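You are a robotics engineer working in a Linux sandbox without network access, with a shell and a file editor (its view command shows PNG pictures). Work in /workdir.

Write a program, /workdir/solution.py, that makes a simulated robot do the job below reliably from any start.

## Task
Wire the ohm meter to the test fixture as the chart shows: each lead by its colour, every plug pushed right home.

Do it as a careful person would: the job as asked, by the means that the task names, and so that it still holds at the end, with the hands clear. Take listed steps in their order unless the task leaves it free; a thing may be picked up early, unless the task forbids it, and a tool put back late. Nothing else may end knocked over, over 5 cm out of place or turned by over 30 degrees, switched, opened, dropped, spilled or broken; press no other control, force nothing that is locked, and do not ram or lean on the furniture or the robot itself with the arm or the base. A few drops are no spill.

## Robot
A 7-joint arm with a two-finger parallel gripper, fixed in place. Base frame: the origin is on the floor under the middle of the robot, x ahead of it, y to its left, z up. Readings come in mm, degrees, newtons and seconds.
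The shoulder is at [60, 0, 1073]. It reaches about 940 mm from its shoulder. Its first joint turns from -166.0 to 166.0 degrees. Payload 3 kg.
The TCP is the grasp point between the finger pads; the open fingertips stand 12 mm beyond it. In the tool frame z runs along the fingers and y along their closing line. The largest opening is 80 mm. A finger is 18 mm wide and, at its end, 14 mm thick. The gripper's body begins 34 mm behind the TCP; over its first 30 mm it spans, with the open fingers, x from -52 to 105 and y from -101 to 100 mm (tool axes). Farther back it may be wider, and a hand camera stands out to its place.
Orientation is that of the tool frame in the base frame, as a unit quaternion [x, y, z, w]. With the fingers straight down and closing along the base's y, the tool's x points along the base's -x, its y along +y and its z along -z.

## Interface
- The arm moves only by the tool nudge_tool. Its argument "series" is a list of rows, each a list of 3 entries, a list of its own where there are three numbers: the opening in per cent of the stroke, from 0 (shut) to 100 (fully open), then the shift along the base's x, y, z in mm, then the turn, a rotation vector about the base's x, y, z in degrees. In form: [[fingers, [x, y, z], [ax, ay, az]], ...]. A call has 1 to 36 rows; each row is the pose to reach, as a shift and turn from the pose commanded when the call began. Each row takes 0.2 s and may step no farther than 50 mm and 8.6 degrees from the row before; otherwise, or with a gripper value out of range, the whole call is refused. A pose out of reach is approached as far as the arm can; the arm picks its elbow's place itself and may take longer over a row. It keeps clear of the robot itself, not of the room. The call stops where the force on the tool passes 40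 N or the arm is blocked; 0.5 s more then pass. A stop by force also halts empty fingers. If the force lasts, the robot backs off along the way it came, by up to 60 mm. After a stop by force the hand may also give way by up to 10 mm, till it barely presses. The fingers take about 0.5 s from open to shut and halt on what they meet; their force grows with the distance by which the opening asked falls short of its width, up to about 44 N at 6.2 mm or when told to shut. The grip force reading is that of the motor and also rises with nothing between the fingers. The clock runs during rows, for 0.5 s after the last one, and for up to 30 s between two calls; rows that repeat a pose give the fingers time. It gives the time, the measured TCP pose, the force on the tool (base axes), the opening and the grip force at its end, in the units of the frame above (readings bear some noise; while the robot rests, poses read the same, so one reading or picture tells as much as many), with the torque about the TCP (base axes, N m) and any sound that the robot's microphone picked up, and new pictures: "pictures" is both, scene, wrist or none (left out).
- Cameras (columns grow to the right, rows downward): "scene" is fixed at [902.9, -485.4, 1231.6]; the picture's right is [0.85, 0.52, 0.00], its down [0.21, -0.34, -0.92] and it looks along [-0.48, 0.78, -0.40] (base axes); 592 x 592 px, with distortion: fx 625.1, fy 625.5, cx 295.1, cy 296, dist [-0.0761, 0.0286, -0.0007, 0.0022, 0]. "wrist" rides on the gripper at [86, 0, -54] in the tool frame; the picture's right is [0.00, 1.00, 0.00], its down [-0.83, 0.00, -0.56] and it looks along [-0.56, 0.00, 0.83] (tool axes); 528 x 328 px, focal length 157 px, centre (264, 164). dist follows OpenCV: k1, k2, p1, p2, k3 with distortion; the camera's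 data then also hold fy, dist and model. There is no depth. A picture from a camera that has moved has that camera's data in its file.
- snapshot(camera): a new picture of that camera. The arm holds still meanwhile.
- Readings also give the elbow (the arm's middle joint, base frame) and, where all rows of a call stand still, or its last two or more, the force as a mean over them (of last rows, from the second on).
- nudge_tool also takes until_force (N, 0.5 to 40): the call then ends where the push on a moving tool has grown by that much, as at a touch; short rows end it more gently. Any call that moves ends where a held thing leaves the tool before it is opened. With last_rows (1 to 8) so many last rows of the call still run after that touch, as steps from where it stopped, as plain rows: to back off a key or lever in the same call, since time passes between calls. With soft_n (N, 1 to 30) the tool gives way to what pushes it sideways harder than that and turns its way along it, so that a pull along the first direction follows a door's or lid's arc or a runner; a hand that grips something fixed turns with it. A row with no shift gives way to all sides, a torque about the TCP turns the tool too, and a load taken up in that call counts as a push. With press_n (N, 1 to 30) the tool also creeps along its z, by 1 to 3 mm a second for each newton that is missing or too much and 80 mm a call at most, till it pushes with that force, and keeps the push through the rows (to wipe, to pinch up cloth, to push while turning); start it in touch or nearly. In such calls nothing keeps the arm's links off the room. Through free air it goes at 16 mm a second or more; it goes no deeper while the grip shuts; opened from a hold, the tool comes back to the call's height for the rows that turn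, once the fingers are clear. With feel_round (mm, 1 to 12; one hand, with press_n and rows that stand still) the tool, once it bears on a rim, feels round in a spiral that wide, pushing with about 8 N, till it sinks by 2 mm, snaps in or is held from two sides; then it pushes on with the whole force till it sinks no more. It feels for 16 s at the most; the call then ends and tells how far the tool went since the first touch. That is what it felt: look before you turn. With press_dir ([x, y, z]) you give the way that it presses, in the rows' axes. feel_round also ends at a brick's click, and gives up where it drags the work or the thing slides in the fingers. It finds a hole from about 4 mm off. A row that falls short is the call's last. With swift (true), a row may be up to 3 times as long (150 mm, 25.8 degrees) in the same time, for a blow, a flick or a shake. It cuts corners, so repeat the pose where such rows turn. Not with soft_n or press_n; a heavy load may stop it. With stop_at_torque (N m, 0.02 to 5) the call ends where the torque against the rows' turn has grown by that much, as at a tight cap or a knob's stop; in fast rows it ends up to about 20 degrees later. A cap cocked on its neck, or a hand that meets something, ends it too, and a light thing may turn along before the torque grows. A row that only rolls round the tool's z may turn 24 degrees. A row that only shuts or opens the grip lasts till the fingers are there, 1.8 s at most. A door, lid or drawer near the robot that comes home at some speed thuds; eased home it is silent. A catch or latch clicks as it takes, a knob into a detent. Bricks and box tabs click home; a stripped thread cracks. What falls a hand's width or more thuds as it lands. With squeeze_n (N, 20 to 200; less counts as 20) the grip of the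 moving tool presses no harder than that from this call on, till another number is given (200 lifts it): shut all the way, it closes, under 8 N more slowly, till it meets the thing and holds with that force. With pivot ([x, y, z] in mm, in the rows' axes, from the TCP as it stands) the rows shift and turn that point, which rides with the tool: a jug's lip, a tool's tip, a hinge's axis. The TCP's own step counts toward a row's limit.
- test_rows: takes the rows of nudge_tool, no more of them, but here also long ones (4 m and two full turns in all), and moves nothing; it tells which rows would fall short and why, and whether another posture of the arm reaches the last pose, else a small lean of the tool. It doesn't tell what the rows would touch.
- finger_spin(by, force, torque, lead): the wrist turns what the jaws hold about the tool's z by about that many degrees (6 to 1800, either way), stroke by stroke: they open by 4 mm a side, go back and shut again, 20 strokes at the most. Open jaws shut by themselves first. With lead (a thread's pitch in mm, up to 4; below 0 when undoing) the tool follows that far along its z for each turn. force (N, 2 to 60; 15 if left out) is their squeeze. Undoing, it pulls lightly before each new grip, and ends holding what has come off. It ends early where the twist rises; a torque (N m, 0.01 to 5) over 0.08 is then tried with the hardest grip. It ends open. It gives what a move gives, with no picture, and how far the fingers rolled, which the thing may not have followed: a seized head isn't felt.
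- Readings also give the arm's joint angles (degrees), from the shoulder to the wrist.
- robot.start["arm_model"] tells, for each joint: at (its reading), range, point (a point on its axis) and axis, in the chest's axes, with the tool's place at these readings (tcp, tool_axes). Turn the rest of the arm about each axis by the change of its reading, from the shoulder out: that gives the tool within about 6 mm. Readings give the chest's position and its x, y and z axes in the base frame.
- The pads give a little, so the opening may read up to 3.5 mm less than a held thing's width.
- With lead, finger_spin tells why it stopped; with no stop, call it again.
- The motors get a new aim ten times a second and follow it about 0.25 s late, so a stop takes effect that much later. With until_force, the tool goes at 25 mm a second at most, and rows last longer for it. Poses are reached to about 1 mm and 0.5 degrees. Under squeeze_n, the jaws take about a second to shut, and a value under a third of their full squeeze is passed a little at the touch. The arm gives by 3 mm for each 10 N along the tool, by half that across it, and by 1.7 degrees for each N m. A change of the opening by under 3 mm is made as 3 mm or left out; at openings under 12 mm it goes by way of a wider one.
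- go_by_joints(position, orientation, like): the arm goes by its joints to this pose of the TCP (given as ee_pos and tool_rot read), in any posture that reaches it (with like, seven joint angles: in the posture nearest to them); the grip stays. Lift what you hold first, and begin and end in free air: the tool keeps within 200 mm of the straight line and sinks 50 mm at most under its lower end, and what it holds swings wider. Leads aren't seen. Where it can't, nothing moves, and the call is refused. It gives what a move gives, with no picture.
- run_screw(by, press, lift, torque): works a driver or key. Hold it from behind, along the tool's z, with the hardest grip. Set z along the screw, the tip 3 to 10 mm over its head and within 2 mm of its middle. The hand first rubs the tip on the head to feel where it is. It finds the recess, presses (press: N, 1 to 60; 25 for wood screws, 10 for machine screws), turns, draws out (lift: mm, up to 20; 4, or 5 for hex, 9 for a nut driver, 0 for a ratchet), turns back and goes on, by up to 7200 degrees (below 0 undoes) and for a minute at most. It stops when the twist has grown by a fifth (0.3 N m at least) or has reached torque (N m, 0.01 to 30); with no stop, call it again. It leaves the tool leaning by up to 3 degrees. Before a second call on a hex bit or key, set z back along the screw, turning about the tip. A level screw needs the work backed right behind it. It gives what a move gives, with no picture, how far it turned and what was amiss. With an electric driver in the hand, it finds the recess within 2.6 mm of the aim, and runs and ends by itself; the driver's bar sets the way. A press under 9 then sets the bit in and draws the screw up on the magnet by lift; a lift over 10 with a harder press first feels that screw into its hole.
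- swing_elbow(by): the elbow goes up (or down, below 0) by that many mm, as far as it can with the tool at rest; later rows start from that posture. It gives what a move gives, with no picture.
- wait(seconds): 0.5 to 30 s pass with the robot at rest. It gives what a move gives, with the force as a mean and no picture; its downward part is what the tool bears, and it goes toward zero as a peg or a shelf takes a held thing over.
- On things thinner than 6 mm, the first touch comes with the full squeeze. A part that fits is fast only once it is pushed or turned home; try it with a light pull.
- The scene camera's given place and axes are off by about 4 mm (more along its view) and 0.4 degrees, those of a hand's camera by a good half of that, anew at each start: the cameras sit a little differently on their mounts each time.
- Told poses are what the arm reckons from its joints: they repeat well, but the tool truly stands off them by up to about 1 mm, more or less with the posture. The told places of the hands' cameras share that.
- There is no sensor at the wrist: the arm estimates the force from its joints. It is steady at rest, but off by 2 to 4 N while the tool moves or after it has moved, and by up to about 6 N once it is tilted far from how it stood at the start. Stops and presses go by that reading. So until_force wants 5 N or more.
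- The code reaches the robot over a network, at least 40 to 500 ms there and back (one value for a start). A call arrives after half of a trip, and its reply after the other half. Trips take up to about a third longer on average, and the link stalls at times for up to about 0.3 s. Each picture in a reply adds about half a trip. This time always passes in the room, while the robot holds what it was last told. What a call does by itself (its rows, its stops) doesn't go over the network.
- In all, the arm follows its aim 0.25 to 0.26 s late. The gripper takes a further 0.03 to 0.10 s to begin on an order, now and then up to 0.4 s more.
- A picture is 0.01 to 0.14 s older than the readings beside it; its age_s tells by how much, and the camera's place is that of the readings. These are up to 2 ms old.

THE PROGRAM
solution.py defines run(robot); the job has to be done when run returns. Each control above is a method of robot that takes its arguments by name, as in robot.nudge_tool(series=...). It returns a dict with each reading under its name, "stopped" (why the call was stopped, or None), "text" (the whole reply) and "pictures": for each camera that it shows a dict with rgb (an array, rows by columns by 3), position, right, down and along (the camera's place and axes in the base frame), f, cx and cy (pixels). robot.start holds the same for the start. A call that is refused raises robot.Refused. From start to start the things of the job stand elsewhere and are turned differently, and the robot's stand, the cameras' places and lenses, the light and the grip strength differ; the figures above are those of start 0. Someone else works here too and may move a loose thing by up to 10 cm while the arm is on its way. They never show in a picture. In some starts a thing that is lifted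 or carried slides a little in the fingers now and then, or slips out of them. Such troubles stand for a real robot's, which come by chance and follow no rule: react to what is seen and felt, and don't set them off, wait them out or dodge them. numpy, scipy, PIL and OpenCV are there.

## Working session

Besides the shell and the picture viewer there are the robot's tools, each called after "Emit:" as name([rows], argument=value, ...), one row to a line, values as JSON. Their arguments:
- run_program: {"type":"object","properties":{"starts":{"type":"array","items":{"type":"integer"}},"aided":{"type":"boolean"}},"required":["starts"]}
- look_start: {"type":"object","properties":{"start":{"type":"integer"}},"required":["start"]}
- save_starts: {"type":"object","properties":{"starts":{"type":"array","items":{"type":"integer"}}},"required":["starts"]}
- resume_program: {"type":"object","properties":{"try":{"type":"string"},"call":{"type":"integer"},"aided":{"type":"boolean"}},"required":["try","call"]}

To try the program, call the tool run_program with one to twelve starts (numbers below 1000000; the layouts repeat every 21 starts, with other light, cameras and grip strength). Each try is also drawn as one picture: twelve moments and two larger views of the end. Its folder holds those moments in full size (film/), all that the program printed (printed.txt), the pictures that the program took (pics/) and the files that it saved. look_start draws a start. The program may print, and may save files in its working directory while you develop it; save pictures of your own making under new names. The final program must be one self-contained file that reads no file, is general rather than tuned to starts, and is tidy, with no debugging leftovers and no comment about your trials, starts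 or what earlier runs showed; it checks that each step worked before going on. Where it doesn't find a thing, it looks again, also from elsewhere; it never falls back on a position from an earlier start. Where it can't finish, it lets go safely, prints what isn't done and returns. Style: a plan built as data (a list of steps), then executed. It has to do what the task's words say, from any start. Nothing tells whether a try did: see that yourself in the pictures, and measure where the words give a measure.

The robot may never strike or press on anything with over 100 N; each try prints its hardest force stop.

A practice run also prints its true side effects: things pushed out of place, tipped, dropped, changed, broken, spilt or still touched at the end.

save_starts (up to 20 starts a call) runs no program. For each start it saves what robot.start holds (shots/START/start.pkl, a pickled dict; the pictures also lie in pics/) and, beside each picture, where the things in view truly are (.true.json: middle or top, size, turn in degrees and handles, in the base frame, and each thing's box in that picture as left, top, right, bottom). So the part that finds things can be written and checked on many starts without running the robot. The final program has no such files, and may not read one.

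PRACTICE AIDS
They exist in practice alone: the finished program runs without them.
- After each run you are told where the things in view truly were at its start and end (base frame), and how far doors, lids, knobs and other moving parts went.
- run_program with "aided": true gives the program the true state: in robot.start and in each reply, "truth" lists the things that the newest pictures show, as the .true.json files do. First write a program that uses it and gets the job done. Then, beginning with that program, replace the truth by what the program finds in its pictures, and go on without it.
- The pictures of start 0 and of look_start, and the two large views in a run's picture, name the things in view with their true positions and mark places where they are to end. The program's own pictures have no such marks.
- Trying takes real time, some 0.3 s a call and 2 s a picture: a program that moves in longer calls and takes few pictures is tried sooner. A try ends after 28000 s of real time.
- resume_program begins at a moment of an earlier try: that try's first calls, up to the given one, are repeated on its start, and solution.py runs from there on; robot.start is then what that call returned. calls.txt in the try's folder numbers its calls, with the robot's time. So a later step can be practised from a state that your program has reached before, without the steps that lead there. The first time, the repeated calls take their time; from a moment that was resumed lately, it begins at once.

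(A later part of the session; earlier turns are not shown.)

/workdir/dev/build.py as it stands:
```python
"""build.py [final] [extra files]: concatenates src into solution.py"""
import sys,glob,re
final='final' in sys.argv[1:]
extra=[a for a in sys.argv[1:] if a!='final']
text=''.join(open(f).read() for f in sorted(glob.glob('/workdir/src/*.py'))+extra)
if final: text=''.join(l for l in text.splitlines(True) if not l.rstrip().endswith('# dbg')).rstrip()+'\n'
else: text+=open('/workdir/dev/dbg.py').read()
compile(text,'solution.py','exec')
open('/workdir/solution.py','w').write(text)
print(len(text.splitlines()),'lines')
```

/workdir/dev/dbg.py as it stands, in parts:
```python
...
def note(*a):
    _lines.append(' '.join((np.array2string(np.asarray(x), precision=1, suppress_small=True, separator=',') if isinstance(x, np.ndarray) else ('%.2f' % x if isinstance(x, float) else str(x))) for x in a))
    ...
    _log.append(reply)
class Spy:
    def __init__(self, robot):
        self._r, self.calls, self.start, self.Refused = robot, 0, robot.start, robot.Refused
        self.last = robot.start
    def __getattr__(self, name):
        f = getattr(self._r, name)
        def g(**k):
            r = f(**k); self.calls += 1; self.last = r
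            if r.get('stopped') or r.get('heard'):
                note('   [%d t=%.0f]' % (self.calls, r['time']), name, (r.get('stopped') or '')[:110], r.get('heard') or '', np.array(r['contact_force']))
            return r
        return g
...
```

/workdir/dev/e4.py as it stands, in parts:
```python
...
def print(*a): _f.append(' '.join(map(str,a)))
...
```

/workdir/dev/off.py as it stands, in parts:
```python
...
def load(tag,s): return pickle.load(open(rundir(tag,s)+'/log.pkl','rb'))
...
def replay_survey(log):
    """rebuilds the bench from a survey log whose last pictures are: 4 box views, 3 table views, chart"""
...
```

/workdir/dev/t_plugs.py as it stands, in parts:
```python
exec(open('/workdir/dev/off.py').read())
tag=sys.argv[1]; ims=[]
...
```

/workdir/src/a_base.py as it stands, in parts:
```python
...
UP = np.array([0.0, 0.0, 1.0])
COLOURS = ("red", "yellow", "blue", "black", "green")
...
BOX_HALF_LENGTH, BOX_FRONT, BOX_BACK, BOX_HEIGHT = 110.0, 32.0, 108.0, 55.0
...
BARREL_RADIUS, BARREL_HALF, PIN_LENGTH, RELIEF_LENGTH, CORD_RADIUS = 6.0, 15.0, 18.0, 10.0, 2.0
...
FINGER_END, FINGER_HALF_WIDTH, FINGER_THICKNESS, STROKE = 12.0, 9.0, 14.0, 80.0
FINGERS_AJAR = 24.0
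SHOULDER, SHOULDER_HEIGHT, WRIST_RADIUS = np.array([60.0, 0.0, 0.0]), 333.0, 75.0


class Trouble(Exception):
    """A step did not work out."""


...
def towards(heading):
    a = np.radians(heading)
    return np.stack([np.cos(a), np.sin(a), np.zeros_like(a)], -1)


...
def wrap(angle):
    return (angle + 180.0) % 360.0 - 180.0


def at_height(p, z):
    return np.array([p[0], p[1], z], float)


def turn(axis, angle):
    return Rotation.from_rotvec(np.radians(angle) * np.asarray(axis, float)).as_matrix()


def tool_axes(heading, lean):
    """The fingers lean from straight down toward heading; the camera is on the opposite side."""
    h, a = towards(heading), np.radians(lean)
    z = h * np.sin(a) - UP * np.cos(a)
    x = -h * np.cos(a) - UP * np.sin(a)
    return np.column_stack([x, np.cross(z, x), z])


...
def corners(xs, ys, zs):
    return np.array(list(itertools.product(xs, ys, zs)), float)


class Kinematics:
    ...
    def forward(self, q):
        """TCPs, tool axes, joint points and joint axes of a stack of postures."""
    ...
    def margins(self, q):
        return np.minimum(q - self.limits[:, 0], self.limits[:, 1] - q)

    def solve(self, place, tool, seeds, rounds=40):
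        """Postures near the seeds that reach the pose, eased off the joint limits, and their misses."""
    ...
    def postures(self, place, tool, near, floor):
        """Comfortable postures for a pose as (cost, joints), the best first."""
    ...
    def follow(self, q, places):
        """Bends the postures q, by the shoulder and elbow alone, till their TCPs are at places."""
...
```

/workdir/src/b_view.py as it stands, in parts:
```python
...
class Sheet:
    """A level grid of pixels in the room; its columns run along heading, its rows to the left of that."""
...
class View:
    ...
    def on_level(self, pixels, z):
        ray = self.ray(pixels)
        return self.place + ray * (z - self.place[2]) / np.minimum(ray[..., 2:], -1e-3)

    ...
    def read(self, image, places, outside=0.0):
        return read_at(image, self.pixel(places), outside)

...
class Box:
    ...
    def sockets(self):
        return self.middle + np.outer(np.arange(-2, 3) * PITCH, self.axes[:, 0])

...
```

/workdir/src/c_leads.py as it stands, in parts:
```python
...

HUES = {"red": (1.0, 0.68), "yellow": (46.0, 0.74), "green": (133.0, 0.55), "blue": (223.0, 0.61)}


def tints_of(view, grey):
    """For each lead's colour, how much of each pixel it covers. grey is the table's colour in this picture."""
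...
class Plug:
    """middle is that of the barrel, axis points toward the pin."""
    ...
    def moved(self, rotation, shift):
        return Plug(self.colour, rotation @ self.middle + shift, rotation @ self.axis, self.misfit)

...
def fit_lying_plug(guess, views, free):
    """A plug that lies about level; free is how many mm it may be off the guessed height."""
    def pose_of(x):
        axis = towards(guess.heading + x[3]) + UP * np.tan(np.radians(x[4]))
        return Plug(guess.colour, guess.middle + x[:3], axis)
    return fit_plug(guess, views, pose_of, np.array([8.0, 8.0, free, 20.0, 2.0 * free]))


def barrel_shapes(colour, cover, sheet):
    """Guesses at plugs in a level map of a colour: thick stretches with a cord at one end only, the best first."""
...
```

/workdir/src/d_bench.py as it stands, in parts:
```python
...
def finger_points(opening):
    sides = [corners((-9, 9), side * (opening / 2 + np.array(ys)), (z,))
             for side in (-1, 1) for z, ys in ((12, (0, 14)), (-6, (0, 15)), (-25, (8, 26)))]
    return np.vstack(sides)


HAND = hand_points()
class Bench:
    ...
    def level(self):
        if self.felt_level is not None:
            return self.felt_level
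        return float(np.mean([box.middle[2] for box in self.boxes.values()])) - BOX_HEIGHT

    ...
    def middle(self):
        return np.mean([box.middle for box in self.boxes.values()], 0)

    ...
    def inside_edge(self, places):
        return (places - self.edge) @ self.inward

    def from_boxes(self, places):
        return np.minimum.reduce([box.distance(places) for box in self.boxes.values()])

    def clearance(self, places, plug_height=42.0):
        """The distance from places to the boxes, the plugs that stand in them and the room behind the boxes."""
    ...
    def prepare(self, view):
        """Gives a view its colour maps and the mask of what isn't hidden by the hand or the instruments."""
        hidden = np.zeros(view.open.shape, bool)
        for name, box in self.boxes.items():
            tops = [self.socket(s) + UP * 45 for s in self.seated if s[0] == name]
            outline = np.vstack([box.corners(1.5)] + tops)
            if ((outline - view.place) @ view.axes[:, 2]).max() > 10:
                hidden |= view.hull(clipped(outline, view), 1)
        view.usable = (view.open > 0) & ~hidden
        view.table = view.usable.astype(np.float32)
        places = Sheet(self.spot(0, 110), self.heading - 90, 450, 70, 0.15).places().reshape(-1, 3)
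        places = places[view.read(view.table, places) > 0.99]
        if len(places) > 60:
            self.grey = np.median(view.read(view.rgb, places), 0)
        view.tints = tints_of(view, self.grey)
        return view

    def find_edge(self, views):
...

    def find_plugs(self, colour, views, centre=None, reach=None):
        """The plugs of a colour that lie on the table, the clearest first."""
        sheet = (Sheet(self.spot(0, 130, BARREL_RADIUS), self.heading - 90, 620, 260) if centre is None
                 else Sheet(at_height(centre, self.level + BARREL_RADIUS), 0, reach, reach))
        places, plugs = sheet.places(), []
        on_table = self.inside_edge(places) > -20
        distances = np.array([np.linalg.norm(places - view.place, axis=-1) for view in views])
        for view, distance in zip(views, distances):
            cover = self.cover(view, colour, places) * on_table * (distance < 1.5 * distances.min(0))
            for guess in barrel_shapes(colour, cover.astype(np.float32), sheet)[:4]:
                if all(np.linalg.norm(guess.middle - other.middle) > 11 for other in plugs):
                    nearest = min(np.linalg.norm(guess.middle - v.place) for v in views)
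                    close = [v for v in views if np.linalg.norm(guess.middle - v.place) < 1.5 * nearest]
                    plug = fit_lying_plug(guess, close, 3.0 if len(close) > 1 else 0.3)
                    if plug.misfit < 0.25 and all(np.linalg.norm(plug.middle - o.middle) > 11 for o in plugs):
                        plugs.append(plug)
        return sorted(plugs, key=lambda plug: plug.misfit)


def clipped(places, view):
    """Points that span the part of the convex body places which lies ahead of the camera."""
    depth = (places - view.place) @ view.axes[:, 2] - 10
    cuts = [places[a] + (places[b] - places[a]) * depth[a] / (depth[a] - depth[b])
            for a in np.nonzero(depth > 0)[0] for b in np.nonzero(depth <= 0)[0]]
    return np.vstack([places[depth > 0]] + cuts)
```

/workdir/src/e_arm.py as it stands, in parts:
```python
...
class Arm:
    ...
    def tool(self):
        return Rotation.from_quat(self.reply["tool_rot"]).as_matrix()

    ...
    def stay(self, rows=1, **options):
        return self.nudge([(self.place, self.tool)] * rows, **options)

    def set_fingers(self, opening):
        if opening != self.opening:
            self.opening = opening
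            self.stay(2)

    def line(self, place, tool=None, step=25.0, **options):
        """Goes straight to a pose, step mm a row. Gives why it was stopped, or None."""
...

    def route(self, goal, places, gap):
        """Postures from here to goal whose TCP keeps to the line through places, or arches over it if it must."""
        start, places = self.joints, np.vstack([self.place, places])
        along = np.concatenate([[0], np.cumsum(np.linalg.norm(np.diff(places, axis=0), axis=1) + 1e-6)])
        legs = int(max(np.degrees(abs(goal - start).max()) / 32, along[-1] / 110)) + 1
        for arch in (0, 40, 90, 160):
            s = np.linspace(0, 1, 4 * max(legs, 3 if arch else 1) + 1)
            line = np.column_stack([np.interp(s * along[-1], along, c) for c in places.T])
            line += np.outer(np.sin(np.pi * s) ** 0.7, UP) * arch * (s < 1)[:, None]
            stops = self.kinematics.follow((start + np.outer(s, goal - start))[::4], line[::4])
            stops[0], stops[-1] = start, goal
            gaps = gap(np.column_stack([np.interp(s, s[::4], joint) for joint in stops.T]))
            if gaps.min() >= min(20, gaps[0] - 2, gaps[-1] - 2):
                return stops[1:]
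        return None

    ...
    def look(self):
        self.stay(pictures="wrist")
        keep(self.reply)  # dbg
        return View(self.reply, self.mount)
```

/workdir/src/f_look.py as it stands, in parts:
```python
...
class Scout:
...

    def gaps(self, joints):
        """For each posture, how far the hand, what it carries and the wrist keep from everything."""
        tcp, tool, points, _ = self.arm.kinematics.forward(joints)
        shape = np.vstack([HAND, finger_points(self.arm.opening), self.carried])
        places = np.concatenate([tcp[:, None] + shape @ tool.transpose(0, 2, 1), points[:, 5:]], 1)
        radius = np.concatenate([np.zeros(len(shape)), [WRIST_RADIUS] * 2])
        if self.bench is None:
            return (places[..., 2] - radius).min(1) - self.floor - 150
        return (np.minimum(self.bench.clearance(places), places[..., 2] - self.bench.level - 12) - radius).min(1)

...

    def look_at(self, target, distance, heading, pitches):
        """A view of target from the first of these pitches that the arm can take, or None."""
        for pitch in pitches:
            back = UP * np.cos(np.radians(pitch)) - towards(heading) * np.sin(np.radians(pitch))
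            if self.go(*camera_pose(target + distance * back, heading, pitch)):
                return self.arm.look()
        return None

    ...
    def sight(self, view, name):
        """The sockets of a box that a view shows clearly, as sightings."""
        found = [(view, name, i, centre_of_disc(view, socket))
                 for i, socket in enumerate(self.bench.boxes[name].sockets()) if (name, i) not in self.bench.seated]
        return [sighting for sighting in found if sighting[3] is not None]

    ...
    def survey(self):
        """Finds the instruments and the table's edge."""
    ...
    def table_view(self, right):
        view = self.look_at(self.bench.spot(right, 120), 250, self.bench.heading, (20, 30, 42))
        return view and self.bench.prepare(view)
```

View /workdir/view/a.png

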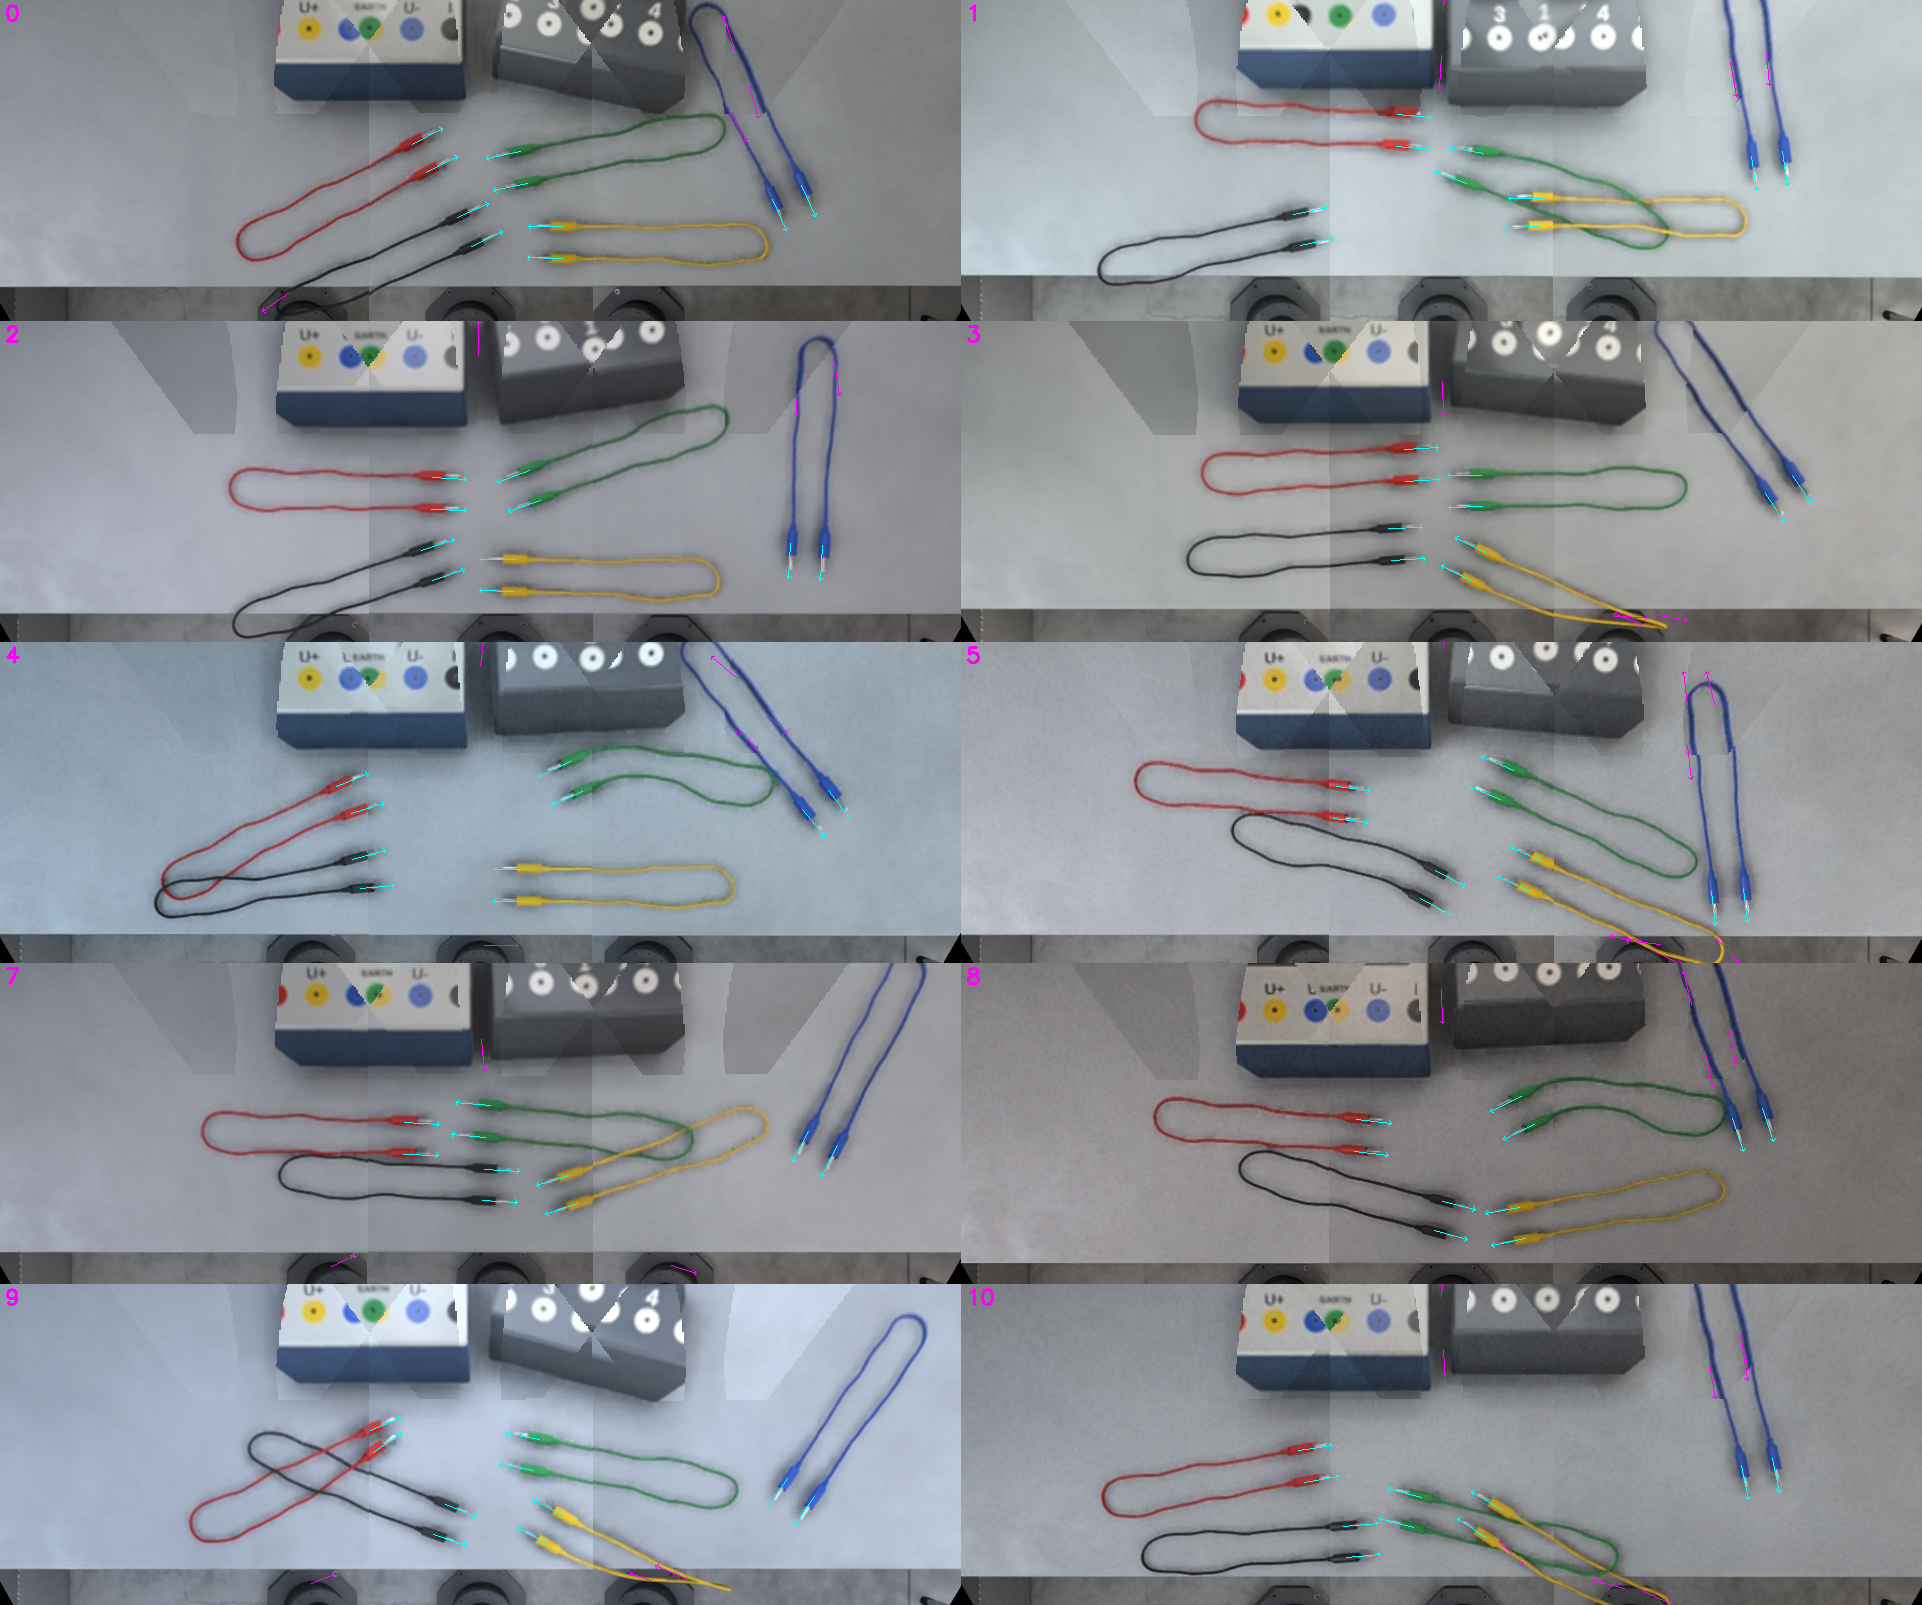

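```bash
cd /workdir && python3 - <<'EOF'
p='/workdir/src/d_bench.py'; t=open(p).read()
a=t.index("    def find_plugs"); b=t.index("def clipped")
t=t[:a]+'''    def find_plugs(self, colour, view, centre=None, reach=260):
        """The plugs of a colour that lie on the table within reach of centre, or of the camera's foot."""
        centre = view.place if centre is None else centre
        sheet = Sheet(at_height(centre, self.level + BARREL_RADIUS), 0, reach, reach)
        places, plugs = sheet.places(), []
        on_table = (self.inside_edge(places) > -12) & (self.from_boxes(places) > 2)
        cover = self.cover(view, colour, places) * on_table * (np.linalg.norm(places - centre, axis=-1) < 1.4 * reach)
        for guess in barrel_shapes(colour, cover.astype(np.float32), sheet)[:4]:
            plug = fit_lying_plug(guess, [view], 0.3)
            if (plug.misfit < MISFITS.get(colour, 0.085) and self.inside_edge(plug.middle) > 0
                    and self.from_boxes(plug.middle) > BARREL_RADIUS and self.cord_behind(plug, view)
                    and all(np.linalg.norm(plug.middle - other.middle) > 11 for other in plugs)):
                plugs.append(plug)
        return sorted(plugs, key=lambda plug: plug.misfit)

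    def cord_behind(self, plug, view):
        """Whether the barrel has free table at its sides or a cord of its colour at its back."""
        side = np.cross(UP, plug.axis)
        sides = plug.middle + corners((-8, 0, 8), (-12, 12), (0,)) @ np.array([plug.axis, side, UP])
        return view.read(view.table, sides).mean() > 0.45 and view.read(view.tints[plug.colour], sides).mean() < 0.4


'''+t[b:]
t=t.replace("return float(np.mean([box.middle[2] for box in self.boxes.values()])) - BOX_HEIGHT","return float(np.mean([box.middle[2] for box in self.boxes.values()])) - BOX_HEIGHT - 1")
open(p,'w').write(t)
p='/workdir/src/c_leads.py'; t=open(p).read()
t=t.replace('"blue": (223.0, 0.61)}\n','"blue": (223.0, 0.61)}\nMISFITS = {"black": 0.16}\n')
open(p,'w').write(t)
EOF
cat > src/g_grip.py <<'EOF'
# ---------------------------------------------------------------- grips

class Grip:
    """A way to take a lying plug. The fingers lean toward its pin; skew turns them off its line."""

    def __init__(self, plug, lean, skew, level):
        self.plug, self.lean, self.skew = plug, lean, skew
        self.tool = tool_axes(plug.heading + skew + 180, -lean)
        self.opening = 10 + 2 * BARREL_RADIUS / np.cos(np.radians(skew)) + 25 * abs(np.tan(np.radians(skew)))
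        lowest = (finger_points(0) @ self.tool.T)[:, 2].min()
        pinch = plug.middle - 4 * plug.axis - 2 * towards(plug.heading + skew)
        self.place = at_height(pinch, level - lowest)
        self.cost, self.posture = 0.0, None

    def hand(self):
        return self.place + np.vstack([HAND, finger_points(self.opening)]) @ self.tool.T

    def footprint(self):
        """The places on the table that the fingers come down on and sweep as they shut."""
        ahead = towards(self.plug.heading + self.skew)
        across = np.arange(-self.opening / 2 - FINGER_THICKNESS, self.opening / 2 + FINGER_THICKNESS + 1, 1.5)
        places = self.place + corners(np.arange(-8, 10.1, 1.5), across, (0,)) @ np.array([ahead, np.cross(UP, ahead), UP])
        places[:, 2] = self.plug.middle[2] - 2
        return places[abs((places - self.plug.middle) @ np.cross(UP, self.plug.axis)) > BARREL_RADIUS + 3]


EOF
cat > dev/t_grip.py <<'EOF'
exec(open('/workdir/dev/off.py').read())
tag=sys.argv[1]
for s in map(int,sys.argv[2].split(',')):
    log=load(tag,s); sc,views,rest=replay_survey(log); b=sc.bench; out=[]; K=sc.arm.kinematics
    for c in COLOURS:
        ps=[]
        for v in views:
            for p in b.find_plugs(c,v):
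                if all(np.linalg.norm(p.middle-o.middle)>11 for o in ps): ps.append(p)
        for p in ps:
            res=None
            for skew in (0,8,-8,16,-16,24,-24,32,-32,45,-45):
                for lean in (40,32):
                    g=Grip(p,lean,skew,b.level); gap=b.clearance(g.hand()).min()
                    if gap<5: continue
                    P=[(cost,q) for cost,q in sc.postures(g.place,g.tool) if sc.gaps(q[None]).item()>-13]
                    if P: res='%d/%d m%.0f'%(skew,lean,max(np.degrees(K.margins(q).min()) for _,q in P)); break
                if res: break
            out.append(c[:3]+' '+(res or 'NONE'))
    print(s,len(out),'; '.join(out))
    o=[]
    for lean in (45,50,58):
        m=[]
        for name,box in b.boxes.items():
            for i in (0,4):
                best=0
                for dh in (0,15,-15):
                    P=sc.postures(box.sockets()[i]+UP*25,tool_axes(box.heading+90+dh,lean))
                    best=max([best]+[np.degrees(K.margins(q).min()) for _,q in P])
                m.append(round(best))
        o.append((lean,m))
    print('   ',o)
EOF
python3 dev/t_grip.py 008 0,1,2,3,4,5,7,8,9,10
```

```text
0 10 red 32/40 m46; red 0/40 m43; yel 0/40 m39; yel 0/40 m46; blu 0/40 m49; blu 0/40 m44; bla 0/40 m27; bla 0/40 m33; gre NONE; gre -16/40 m50
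    [(45, [34, 30, 35, 42]), (50, [30, 20, 26, 34]), (58, [35, 14, 20, 25])]
1 10 red NONE; red NONE; yel 0/40 m47; yel 0/40 m41; blu 0/40 m36; blu 0/40 m41; bla 0/40 m54; bla 0/40 m49; gre NONE; gre 0/40 m38
    [(45, [35, 34, 28, 45]), (50, [28, 25, 20, 39]), (58, [26, 21, 10, 33])]
2 10 red NONE; red 16/40 m57; yel 0/40 m42; yel 0/40 m35; blu 0/40 m48; blu 0/40 m46; bla 0/40 m56; bla 0/40 m51; gre NONE; gre -32/40 m53
    [(45, [35, 35, 39, 56]), (50, [32, 29, 29, 53]), (58, [25, 33, 18, 42])]
3 10 red 45/40 m55; red NONE; yel 0/40 m34; yel 0/40 m37; blu 0/40 m44; blu 0/40 m38; bla 0/40 m59; bla 0/40 m53; gre -45/40 m53; gre 0/40 m54
    [(45, [36, 35, 35, 41]), (50, [32, 31, 31, 31]), (58, [30, 30, 30, 20])]
4 10 red 24/40 m51; red 24/40 m57; yel 0/40 m34; yel 0/40 m40; blu 0/40 m41; blu 0/40 m47; bla 0/40 m53; bla 0/40 m49; gre NONE; gre NONE
    [(45, [35, 34, 35, 54]), (50, [28, 25, 27, 48]), (58, [25, 22, 18, 45])]
5 10 red 45/40 m56; red NONE; yel 0/40 m32; yel 0/40 m34; blu 0/40 m56; blu 0/40 m59; bla 0/40 m58; bla 0/40 m59; gre -45/40 m22; gre -16/40 m47
    [(45, [36, 36, 35, 33]), (50, [34, 30, 30, 23]), (58, [23, 29, 33, 15])]
7 10 red NONE; red 0/40 m57; yel 0/40 m41; yel 0/40 m47; blu 0/40 m43; blu 0/40 m43; bla 0/40 m41; bla 0/40 m35; gre -16/40 m43; gre NONE
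    [(45, [36, 34, 35, 40]), (50, [33, 30, 25, 33]), (58, [32, 37, 20, 24])]
8 11 red NONE; red 45/40 m58; yel 0/40 m50; yel 0/40 m43; blu 0/40 m26; blu 0/40 m34; bla 0/40 m57; bla 0/40 m53; bla 0/40 m35; gre -45/40 m58; gre NONE
    [(45, [36, 35, 42, 54]), (50, [32, 30, 29, 52]), (58, [30, 30, 17, 42])]
9 10 red 32/40 m51; red 0/40 m50; yel 0/40 m25; yel 0/40 m31; blu 0/40 m41; blu 0/40 m41; bla 0/40 m53; bla 0/40 m46; gre -45/40 m43; gre 0/40 m44
    [(45, [35, 34, 35, 31]), (50, [28, 25, 32, 23]), (58, [25, 22, 25, 13])]
10 10 red 24/40 m44; red 0/40 m42; yel 0/40 m42; yel 0/40 m47; blu 0/40 m33; blu 0/40 m26; bla 0/40 m52; bla 0/40 m56; gre 0/40 m54; gre 0/40 m48
    [(45, [36, 37, 45, 51]), (50, [33, 32, 31, 45]), (58, [23, 23, 30, 29])]
```

```bash
cd /workdir && cat > src/g_grip.py <<'EOF'
# ---------------------------------------------------------------- grips

class Grip:
    """A way to take a lying plug. The fingers lean toward its pin; skew turns them off its line, roll about it."""

    def __init__(self, plug, level, lean, skew=0.0, roll=0.0):
        self.plug, self.lean, self.skew, self.roll = plug, lean, skew, roll
        self.ahead = towards(plug.heading + skew)
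        self.tool = turn(self.ahead, roll) @ tool_axes(plug.heading + skew + 180, -lean)
        slant = np.radians(skew)
        self.opening = 8 + 2 * BARREL_RADIUS / abs(np.cos(slant)) + 22 * abs(np.tan(slant))
        height = -(finger_points(self.opening) @ self.tool.T)[:, 2].min()
        pinch = plug.middle - (4 * plug.axis + 2 * self.ahead if lean else 0)
        self.place = at_height(pinch, level + height) - self.across * (height - BARREL_RADIUS) * np.tan(np.radians(roll))
        self.cost, self.posture = 0.0, None

    @property
    def across(self):
        return np.cross(UP, self.ahead)

    @property
    def kind(self):
        return self.lean, self.skew, self.roll

    def hand(self):
        return self.place + np.vstack([HAND, finger_points(self.opening)]) @ self.tool.T

    def footprint(self):
        """The places beside the plug that the fingers come down on and sweep as they shut."""
        reach = self.opening / 2 + FINGER_THICKNESS + 1
        local = corners(np.arange(-9, 10.1, 1.5), np.arange(-reach, reach + 0.1, 1.5), (0,))
        places = at_height(self.place, self.plug.middle[2] - 2) + local @ np.array([self.ahead, self.across, UP])
        return places[abs((places - self.plug.middle) @ np.cross(UP, self.plug.axis)) > BARREL_RADIUS + 3.5]


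# (lean, skew, roll): leaning grips let the plug be set in, upright ones only shift it on the table.
LEANING_GRIPS = [(LEAN, skew, 0) for skew in (0, 7, -7, 14, -14, 20, -20)]
UPRIGHT_GRIPS = [(0, flip + skew, roll) for flip in (0, 180) for skew in (0, 12, -12, 24, -24, 36, -36)
                 for roll in (0, 7, -7, 12, -12, 16, -16)]


EOF
cat > src/h_job.py <<'EOF'
# ---------------------------------------------------------------- the job

class Job(Scout):
    def __init__(self, robot):
        super().__init__(robot)
        self.wiring, self.last_seen, self.held = {}, {}, None

    # ---- finding plugs

    def note_plugs(self, views):
        for colour in COLOURS:
            self.last_seen[colour] = [plug for plug, _ in self.plugs_in(colour, views)]

    def plugs_in(self, colour, views):
        """(plug, view) for the lying plugs of a colour, each from the view that is nearest to it."""
        found = sorted(((plug, view) for view in views if view for plug in self.bench.find_plugs(colour, view)),
                       key=lambda f: np.linalg.norm(f[0].middle - f[1].place))
        kept = []
        for plug, view in found:
            if all(np.linalg.norm(plug.middle - other.middle) > 11 for other, _ in kept):
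                kept.append((plug, view))
        return sorted(kept, key=lambda f: f[0].misfit)[:len(self.open_sockets(colour))]

    def search(self, colour):
        """Looks where the lead was seen last, then along the whole table."""
        bench, views = self.bench, []
        known = [(plug.middle - bench.middle) @ towards(bench.heading - 90) for plug in self.last_seen[colour]]
        for right in [np.mean(known) if known else 0.0] + sorted((-330, -110, 110, 330), key=lambda r: abs(r - sum(known))):
            views.append(self.table_view(right))
            found = self.plugs_in(colour, views)
            if found:
                self.last_seen[colour] = [plug for plug, _ in found]
                return found
        raise Trouble(f"no free {colour} plug is to be seen")

    def open_sockets(self, colour):
        return [socket for socket in self.wiring[colour] if socket not in self.bench.seated]

    # ---- taking a plug

    def best_grip(self, plug, view, kinds, near=None):
        """The grip of these kinds with most room for the hand and the fingers, or None."""
        grips = []
        for kind in kinds:
            grip = Grip(plug, self.bench.level, *kind)
            room = self.bench.clearance(grip.hand()).min()
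            if room > (5 if grip.lean else 1.5):
                grip.clutter = self.bench.clutter(view, grip.footprint())
                grip.cost = (0.5 * abs(wrap(2 * grip.skew)) / 2 + 0.05 * grip.roll ** 2 + 2.5 * max(0, 8 - room)
                             + 0.4 * grip.clutter + (6 if near is not None and near.kind != grip.kind else 0))
                grips.append(grip)
        reachable = []
        for grip in sorted(grips, key=lambda g: g.cost)[:8]:
            for cost, joints in self.postures(grip.place, grip.tool)[:3]:
                if self.gaps(joints[None], wrist_only=True)[0] > 5:
                    grip.posture, grip.cost = joints, grip.cost + 0.3 * cost
                    reachable.append(grip)
                    break
            if len(reachable) == 3:
                break
        return min(reachable, key=lambda g: g.cost, default=None)

    def choose_grip(self, plug, view, near=None):
        leaning = self.best_grip(plug, view, LEANING_GRIPS, near)
        if leaning and leaning.clutter < 25:
            return leaning
        upright = self.best_grip(plug, view, UPRIGHT_GRIPS, near)
        if upright:
            upright.cost += 40
        return min(filter(None, (leaning, upright)), key=lambda g: g.cost, default=None)

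    def hover(self, grip):
        """Brings the fingers over a plug and looks at it from there. Gives the grip as it then seems best."""
        arm, colour = self.arm, grip.plug.colour
        for _ in range(3):
            arm.set_fingers(max(grip.opening, FINGERS_AJAR))
            place = grip.place + HOVER * UP
            if not self.go(place, grip.tool, near=grip.posture):
                raise Trouble(f"there is no way to the {colour} plug")
            view = self.bench.prepare(arm.look())
            plugs = self.bench.find_plugs(colour, view, grip.plug.middle, 110)
            if not plugs:
                self.last_seen[colour] = []
                raise Trouble(f"the {colour} plug is not where it was")
            plug = min(plugs, key=lambda p: np.linalg.norm(p.middle - grip.plug.middle))
            note("close look", plug.middle, plug.heading, plug.misfit, "moved", plug.middle - grip.plug.middle)  # dbg
            old, grip = grip, self.choose_grip(plug, view, grip)
            if grip is None:
                raise Trouble(f"there is no room to take the {colour} plug")
            turned = Rotation.from_matrix(grip.tool @ old.tool.T).magnitude()
            if np.linalg.norm(grip.place - old.place) < 25 and turned < 0.4:
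                return grip, view
        raise Trouble(f"the {colour} plug keeps moving")

    def take(self, grip):
        """Comes down till the fingertips touch the table, and shuts them on the barrel."""
        arm, bench = self.arm, self.bench
        arm.opening = grip.opening
        stopped = arm.line(grip.place + 45 * UP, grip.tool) or arm.line(grip.place + 16 * UP, grip.tool, step=10)
        touched = stopped or arm.line(grip.place - 5 * UP, grip.tool, step=2.5, until_force=6)
        high = arm.place[2] - grip.place[2]
        note("take", grip.kind, "clutter", grip.clutter, "high", high, "off", arm.place - grip.place)  # dbg
        if stopped or not touched or high > (5.0 if grip.lean else 4.0):
            raise Trouble(f"the fingers did not come down round the {grip.plug.colour} plug")
        arm.line(arm.place + 0.7 * UP)
        arm.set_fingers(0)
        note("width", arm.width)  # dbg
        axis = grip.ahead * np.sign(grip.ahead @ grip.plug.axis)
        middle = at_height(arm.place + axis * ((grip.plug.middle - arm.place) @ axis), bench.level + BARREL_RADIUS)
        held = Plug(grip.plug.colour, middle, axis).moved(arm.tool.T, -arm.tool.T @ arm.place)
        held.middle[1] = 0
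        if not (9.3 < arm.width < 11.8 if grip.lean else 7 < arm.width < 20):
            arm.set_fingers(grip.opening)
            raise Trouble(f"the fingers did not get the {grip.plug.colour} plug squarely")
        self.hold(held)

    def hold(self, plug):
        self.held = plug
        self.carried = np.zeros((0, 3)) if plug is None else np.array([plug.tip])

    def check_hold(self):
        if self.arm.width < 7:
            colour = self.held.colour
            self.hold(None)
            raise Trouble(f"the {colour} plug slipped out of the fingers")

    def free_spot(self, grip, view):
        """Where to lay a plug down so that a leaning grip can take it: (place, tool) of the upright hand."""
        bench, plug, options = self.bench, grip.plug, []
        shifts = corners(np.arange(-120, 121, 12), np.arange(-120, 121, 12), (0,))
        around = corners(np.arange(-24, 37, 3), np.arange(-30, 31, 2.5), (0,))
        for swing in np.arange(-60, 61, 15):
            axis = turn(UP, swing) @ plug.axis
            middles = plug.middle + shifts
            hand = Grip(Plug(plug.colour, plug.middle, axis), bench.level, LEAN).hand()
            room = bench.clearance(hand[None, ::2] + shifts[:, None]).min(1)
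            good = (room > 20) & (bench.inside_edge(middles) > 50) & (bench.from_boxes(middles) > 55)
            area = middles[good, None] + around @ np.array([axis, np.cross(UP, axis), UP])
            own = (abs((area - plug.middle) @ np.cross(UP, plug.axis)) < 9) & (abs((area - plug.middle) @ plug.axis) < 45)
            clutter = 7.5 * (view.read(view.busy, area, 0.3) * ~own).sum(1)
            backward = np.maximum(-shifts[good] @ plug.axis, 0)
            cost = 0.25 * clutter + 0.3 * np.linalg.norm(shifts[good], axis=1) + 0.3 * backward + 0.35 * abs(swing)
            options += [(c, tuple(m), swing) for c, m in zip(cost, middles[good])]
        for cost, middle, swing in sorted(options)[:12]:
            tool = turn(UP, swing) @ turn(grip.ahead, -grip.roll) @ grip.tool
            place = np.array(middle) - tool @ self.held.middle
            joints, miss = self.arm.kinematics.solve(place, tool, [self.arm.joints])
            if miss[0] < 1 and self.arm.kinematics.margins(joints).min() > 0.12:
                note("spot", np.array(middle) - plug.middle, swing, cost)  # dbg
                return place, tool
        return None

    def shift(self, grip, view):
        """Carries a plug that is held upright to where there is room, and lays it down."""
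        arm, spot = self.arm, self.free_spot(grip, view)
        if spot is None:
            raise Trouble(f"there is no room to lay the {grip.plug.colour} plug down")
        place, tool = spot
        stopped = (arm.line(arm.place + 18 * UP, step=8) or arm.line(at_height(place, arm.place[2]), tool, step=15)
                   or arm.line(place + 6 * UP, tool, step=8))
        self.check_hold()
        if stopped:
            raise Trouble(f"the {grip.plug.colour} plug could not be carried: {stopped}")
        arm.line(place + 0.5 * UP, tool, step=2.5, until_force=6)
        laid = self.held.moved(arm.tool, arm.place)
        self.let_go()
        return Plug(laid.colour, at_height(laid.middle, self.bench.level + BARREL_RADIUS), at_height(laid.axis, 0))

    def let_go(self):
        self.arm.set_fingers(FINGERS_AJAR)
        self.hold(None)
        self.arm.line(self.arm.place + HOVER * UP, step=15)

    def pick_up(self, colour):
        """Ends with a plug of this colour in a leaning grip, a little over the table."""
        found = self.search(colour)
        grips = list(filter(None, (self.choose_grip(plug, view) for plug, view in found)))
        note("found", [(p.middle.round().tolist(), round(p.heading), round(p.misfit, 2)) for p, _ in found], [(g.kind, round(g.cost)) for g in grips])  # dbg
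        if not grips:
            raise Trouble(f"there is no room to take a {colour} plug")
        grip = min(grips, key=lambda g: g.cost)
        self.last_seen[colour] = [plug for plug, _ in found if plug is not grip.plug] or [grip.plug]
        for _ in range(3):
            grip, view = self.hover(grip)
            self.take(grip)
            if grip.lean:
                self.arm.line(self.arm.place + HOVER * UP, step=15)
                return self.check_hold()
            grip = Grip(self.shift(grip, view), self.bench.level, LEAN)
        raise Trouble(f"the {colour} plug does not stay where it can be taken")

    # ---- setting it in

    def pose_over(self, socket, swing, height):
        """The tool pose that holds the plug upright with its tip at height over a socket."""
        lean = np.degrees(np.arctan2(self.held.axis[0], self.held.axis[2]))
        tool = tool_axes(self.bench.boxes[socket[0]].heading + 90 + swing, lean)
        return self.bench.socket(socket) + height * UP - tool @ self.held.tip, tool

    def winding(self, goal, place, anchor):
        """How far the hand would swing across the cord, which runs to anchor, on its way to a posture."""
        s = np.linspace(0, 1, 30)[:, None]
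        places = self.arm.place + s * (place - self.arm.place)
        tools = self.arm.kinematics.forward(self.arm.joints + s * (goal - self.arm.joints))[1]
        side, cord = np.cross(tools[:, :, 1], UP), anchor - places
        angle = np.arctan2(side[:, 1], side[:, 0]) - np.arctan2(cord[:, 1], cord[:, 0])
        angle = np.degrees(np.unwrap(np.concatenate([[0], angle])))
        return max(0.0, abs(angle).max() - 160)

    def carry_to(self, socket, anchor):
        options = []
        for swing in (0, 12, -12):
            seat, tool = self.pose_over(socket, swing, -PIN_LENGTH)
            room = self.bench.clearance(seat + HAND @ tool.T).min()
            for cost, joints in self.postures(seat, tool)[:3] if room > 3 else ():
                wound = self.winding(joints, seat, anchor)
                options.append((cost + 0.6 * abs(swing) + 0.3 * wound, swing, wound, joints))
        for cost, swing, wound, joints in sorted(options, key=lambda option: option[0]):
            note("carry", socket, swing, "cost", cost, "wound", wound, np.degrees(self.arm.joints), np.degrees(joints))  # dbg
            if self.go(*self.pose_over(socket, swing, STAGE), near=joints):
                self.check_hold()
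                return swing
        raise Trouble(f"there is no way to the {socket[0]}'s socket")

    def set_in(self, socket, swing):
        arm = self.arm
        view = arm.look()
        seen = self.sight(view, socket[0])
        top = self.bench.socket(socket)
        note("stage", [(view.on_level(s[3], top[2]) - self.bench.socket(s[1:3]))[:2].round(1).tolist() for s in seen])  # dbg
        place, tool = self.pose_over(socket, swing, 0)
        stopped = arm.line(place + 25 * UP, tool, step=15) or arm.line(place + 7 * UP, tool, step=8)
        self.check_hold()
        if stopped:
            raise Trouble("the way down to the socket is blocked")
        arm.line(place + 6 * UP, tool, pictures="both")
        truth(self, socket)  # dbg
        arm.line(place - 10 * UP, tool, step=1.5, until_force=7)
        note("first touch", place[2] - arm.place[2], arm.force)  # dbg
        if place[2] - arm.place[2] < 6:
            arm.stay(3, press_n=12, press_dir=[0, 0, -1], feel_round=6)
            note("felt", arm.place - place, arm.force)  # dbg
        if place[2] - arm.place[2] < 6:
            raise Trouble("the pin did not find its socket")
        snapped = "snap" in (arm.reply.get("heard") or "")
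        for _ in range(3):
            pushed = arm.line(at_height(arm.place, place[2] - PIN_LENGTH - 9), step=1.2, until_force=26)
            snapped |= "snap" in (arm.reply.get("heard") or "")
            note("pushed", arm.place - place, arm.force, snapped)  # dbg
            if pushed:
                break
        arm.line(arm.place + 2 * UP)
        arm.set_fingers(21)
        self.bench.seated[socket] = self.held.colour
        self.hold(None)
        arm.line(arm.place - 70 * arm.tool[:, 2], step=12)
        arm.line(arm.place + 60 * UP, step=15, pictures="both")

    def connect(self, colour):
        """Puts one more plug of a lead into one of its sockets."""
        self.pick_up(colour)
        free = self.open_sockets(colour)
        if len(free) == 2:
            other = self.last_seen[colour][0]
            anchor = other.middle - 120 * other.axis
            socket = min(free, key=lambda s: np.linalg.norm(self.bench.socket(s) - other.middle))
        else:
            socket, anchor = free[0], self.bench.socket(*set(self.wiring[colour]) - set(free))
        self.set_in(socket, self.carry_to(socket, anchor))

    def recover(self):
        self.arm.line(self.arm.place + 30 * UP, step=10)
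        if self.held is not None:
            raise SystemError("held")
        self.let_go()

    def wire(self, colour):
        for _ in range(5):
            if not self.open_sockets(colour):
                return
            try:
                note("==", colour, SPY.calls)  # dbg
                self.connect(colour)
            except Trouble as trouble:
                note("TROUBLE", trouble)  # dbg
                self.recover()


def run(robot):
    job = Job(robot)
    job.wiring = {c: [("meter", i), ("fixture", j)] for i, (c, j) in enumerate(zip(COLOURS, (1, 0, 3, 4, 2)))}
    job.note_plugs(job.survey())
    order = sorted(COLOURS, key=lambda c: min([job.bench.from_boxes(p.middle) for p in job.last_seen[c]] + [500]) + 200 * (c == "blue"))
    for colour in order:
        job.wire(colour)
    print(job.bench.seated.__len__(), "seated")
    job.look_at(job.bench.spot(0, 20, 50), 280, job.bench.heading, (35, 45))
EOF
python3 - <<'EOF'
p='/workdir/src/a_base.py'; t=open(p).read()
t=t.replace("FINGERS_AJAR = 24.0\n","")
t=t.replace("\n\nclass Trouble","\n# The grip's lean, the opening of idle fingers, the height to look at a plug from and to come over a socket at.\nLEAN, FINGERS_AJAR, HOVER, STAGE = 40.0, 24.0, 65.0, 80.0\n\n\nclass Trouble",1)
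open(p,'w').write(t)
p='/workdir/src/d_bench.py'; t=open(p).read()
t=t.replace("""        view.tints = tints_of(view, self.grey)
""","""        view.tints = tints_of(view, self.grey)
        view.busy = np.clip(np.maximum.reduce(list(view.tints.values())) * 2 - 0.5, 0, 1) * view.table
""")
t=t.replace("""    def find_plugs(""","""    def clutter(self, view, places):
        \"\"\"How many square mm of a grid of places, 1.5 mm apart, have a lead on them.\"\"\"
        return 2.25 * float(view.read(view.busy, places).sum())

    def find_plugs(""")
open(p,'w').write(t)
p='/workdir/src/f_look.py'; t=open(p).read()
a=t.index("    def gaps"); b=t.index("    def look_at")
t=t[:a]+'''    def gaps(self, joints, wrist_only=False):
        """For each posture, how far the wrist, the hand and what it carries keep from everything."""
        tcp, tool, points, _ = self.arm.kinematics.forward(joints)
        shape = np.vstack([HAND, finger_points(self.arm.opening), self.carried])[:0 if wrist_only else None]
        places = np.concatenate([tcp[:, None] + shape @ tool.transpose(0, 2, 1), points[:, 5:6]], 1)
        radius = np.append(np.zeros(len(shape)), WRIST_RADIUS)
        if self.bench is None:
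            return (places[..., 2] - radius).min(1) - self.floor - 150
        return (np.minimum(self.bench.clearance(places), places[..., 2] - self.bench.level - 12) - radius).min(1)

    def postures(self, place, tool):
        return self.arm.kinematics.postures(place, tool, self.arm.joints, self.floor)

    def go(self, place, tool, near=None):
        """Travels to a pose, in a posture like near if that is given. False if there is no way."""
        if near is None:
            goals = [joints for _, joints in self.postures(place, tool)[:3]]
        else:
            goals, miss = self.arm.kinematics.solve(place, tool, [near])
            goals = goals[miss < 1]
        return self.arm.travel(place, tool, [q for q in goals if self.gaps(q[None])[0] > 3], self.gaps)

'''+t[b:]
open(p,'w').write(t)
p='/workdir/src/e_arm.py'; t=open(p).read()
a=t.index("    def route"); b=t.index("    def look")
t=t[:a]+'''    def route(self, goal, place, gap):
        """Postures from here to goal whose TCP goes straight to place, or in an arch if it must."""
        start, shift = self.joints, place - self.place
        legs = int(max(np.degrees(abs(goal - start).max()) / 32, np.linalg.norm(shift) / 110)) + 1
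        for arch in (0, 40, 90, 160):
            s = np.linspace(0, 1, 4 * max(legs, 3 if arch else 1) + 1)
            line = self.place + np.outer(s, shift) + np.outer(arch * abs(np.sin(np.pi * s)) ** 0.7, UP)
            stops = self.kinematics.follow((start + np.outer(s, goal - start))[::4], line[::4])
            stops[0], stops[-1] = start, goal
            gaps = gap(np.column_stack([np.interp(s, s[::4], joint) for joint in stops.T]))
            if gaps.min() >= min(20, gaps[0] - 2, gaps[-1] - 2):
                return stops[1:]
        return None

    def travel(self, place, tool, goals, gap):
        """Goes by the joints to the first of the postures goals that has a free route. False if none has."""
        for goal in goals:
            stops = self.route(goal, place, gap)
            if stops is None:
                note("no route")  # dbg
                continue
            places, tools = self.kinematics.forward(stops)[:2]
            places[-1], tools[-1] = place, tool
            try:
                for p, r, q in zip(places, tools, stops):
                    self.reply = self.robot.go_by_joints(position=p.tolist(), like=np.degrees(q).tolist(),
                                                         orientation=Rotation.from_matrix(r).as_quat().tolist())
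                    if self.reply["stopped"]:
                        raise Trouble("the arm was stopped on its way: " + self.reply["stopped"])
            except self.robot.Refused as why:
                note("refused", why)  # dbg
                continue
            return True
        return False

'''+t[b:]
open(p,'w').write(t)
p='/workdir/dev/dbg.py'; t=open(p).read()
t=t.replace("class Spy:","""def truth(job, socket):
    arm = job.arm
    guess = job.held.moved(arm.tool, arm.place)
    T = [t for t in arm.reply.get('truth', []) if t['name'] == job.held.colour + ' plug']
    if T:
        t = min(T, key=lambda t: np.linalg.norm(np.array(t['centre']) - guess.middle))
        e = np.array(t['centre']) - guess.middle - 4 * guess.axis
        note('  truth: right/back/up', e @ job.bench.boxes[socket[0]].axes, 'tilt', t['tilt'], 'call', SPY.calls)
class Spy:""")
open(p,'w').write(t)
EOF
python3 dev/build.py
```

```text
1205 lines
```

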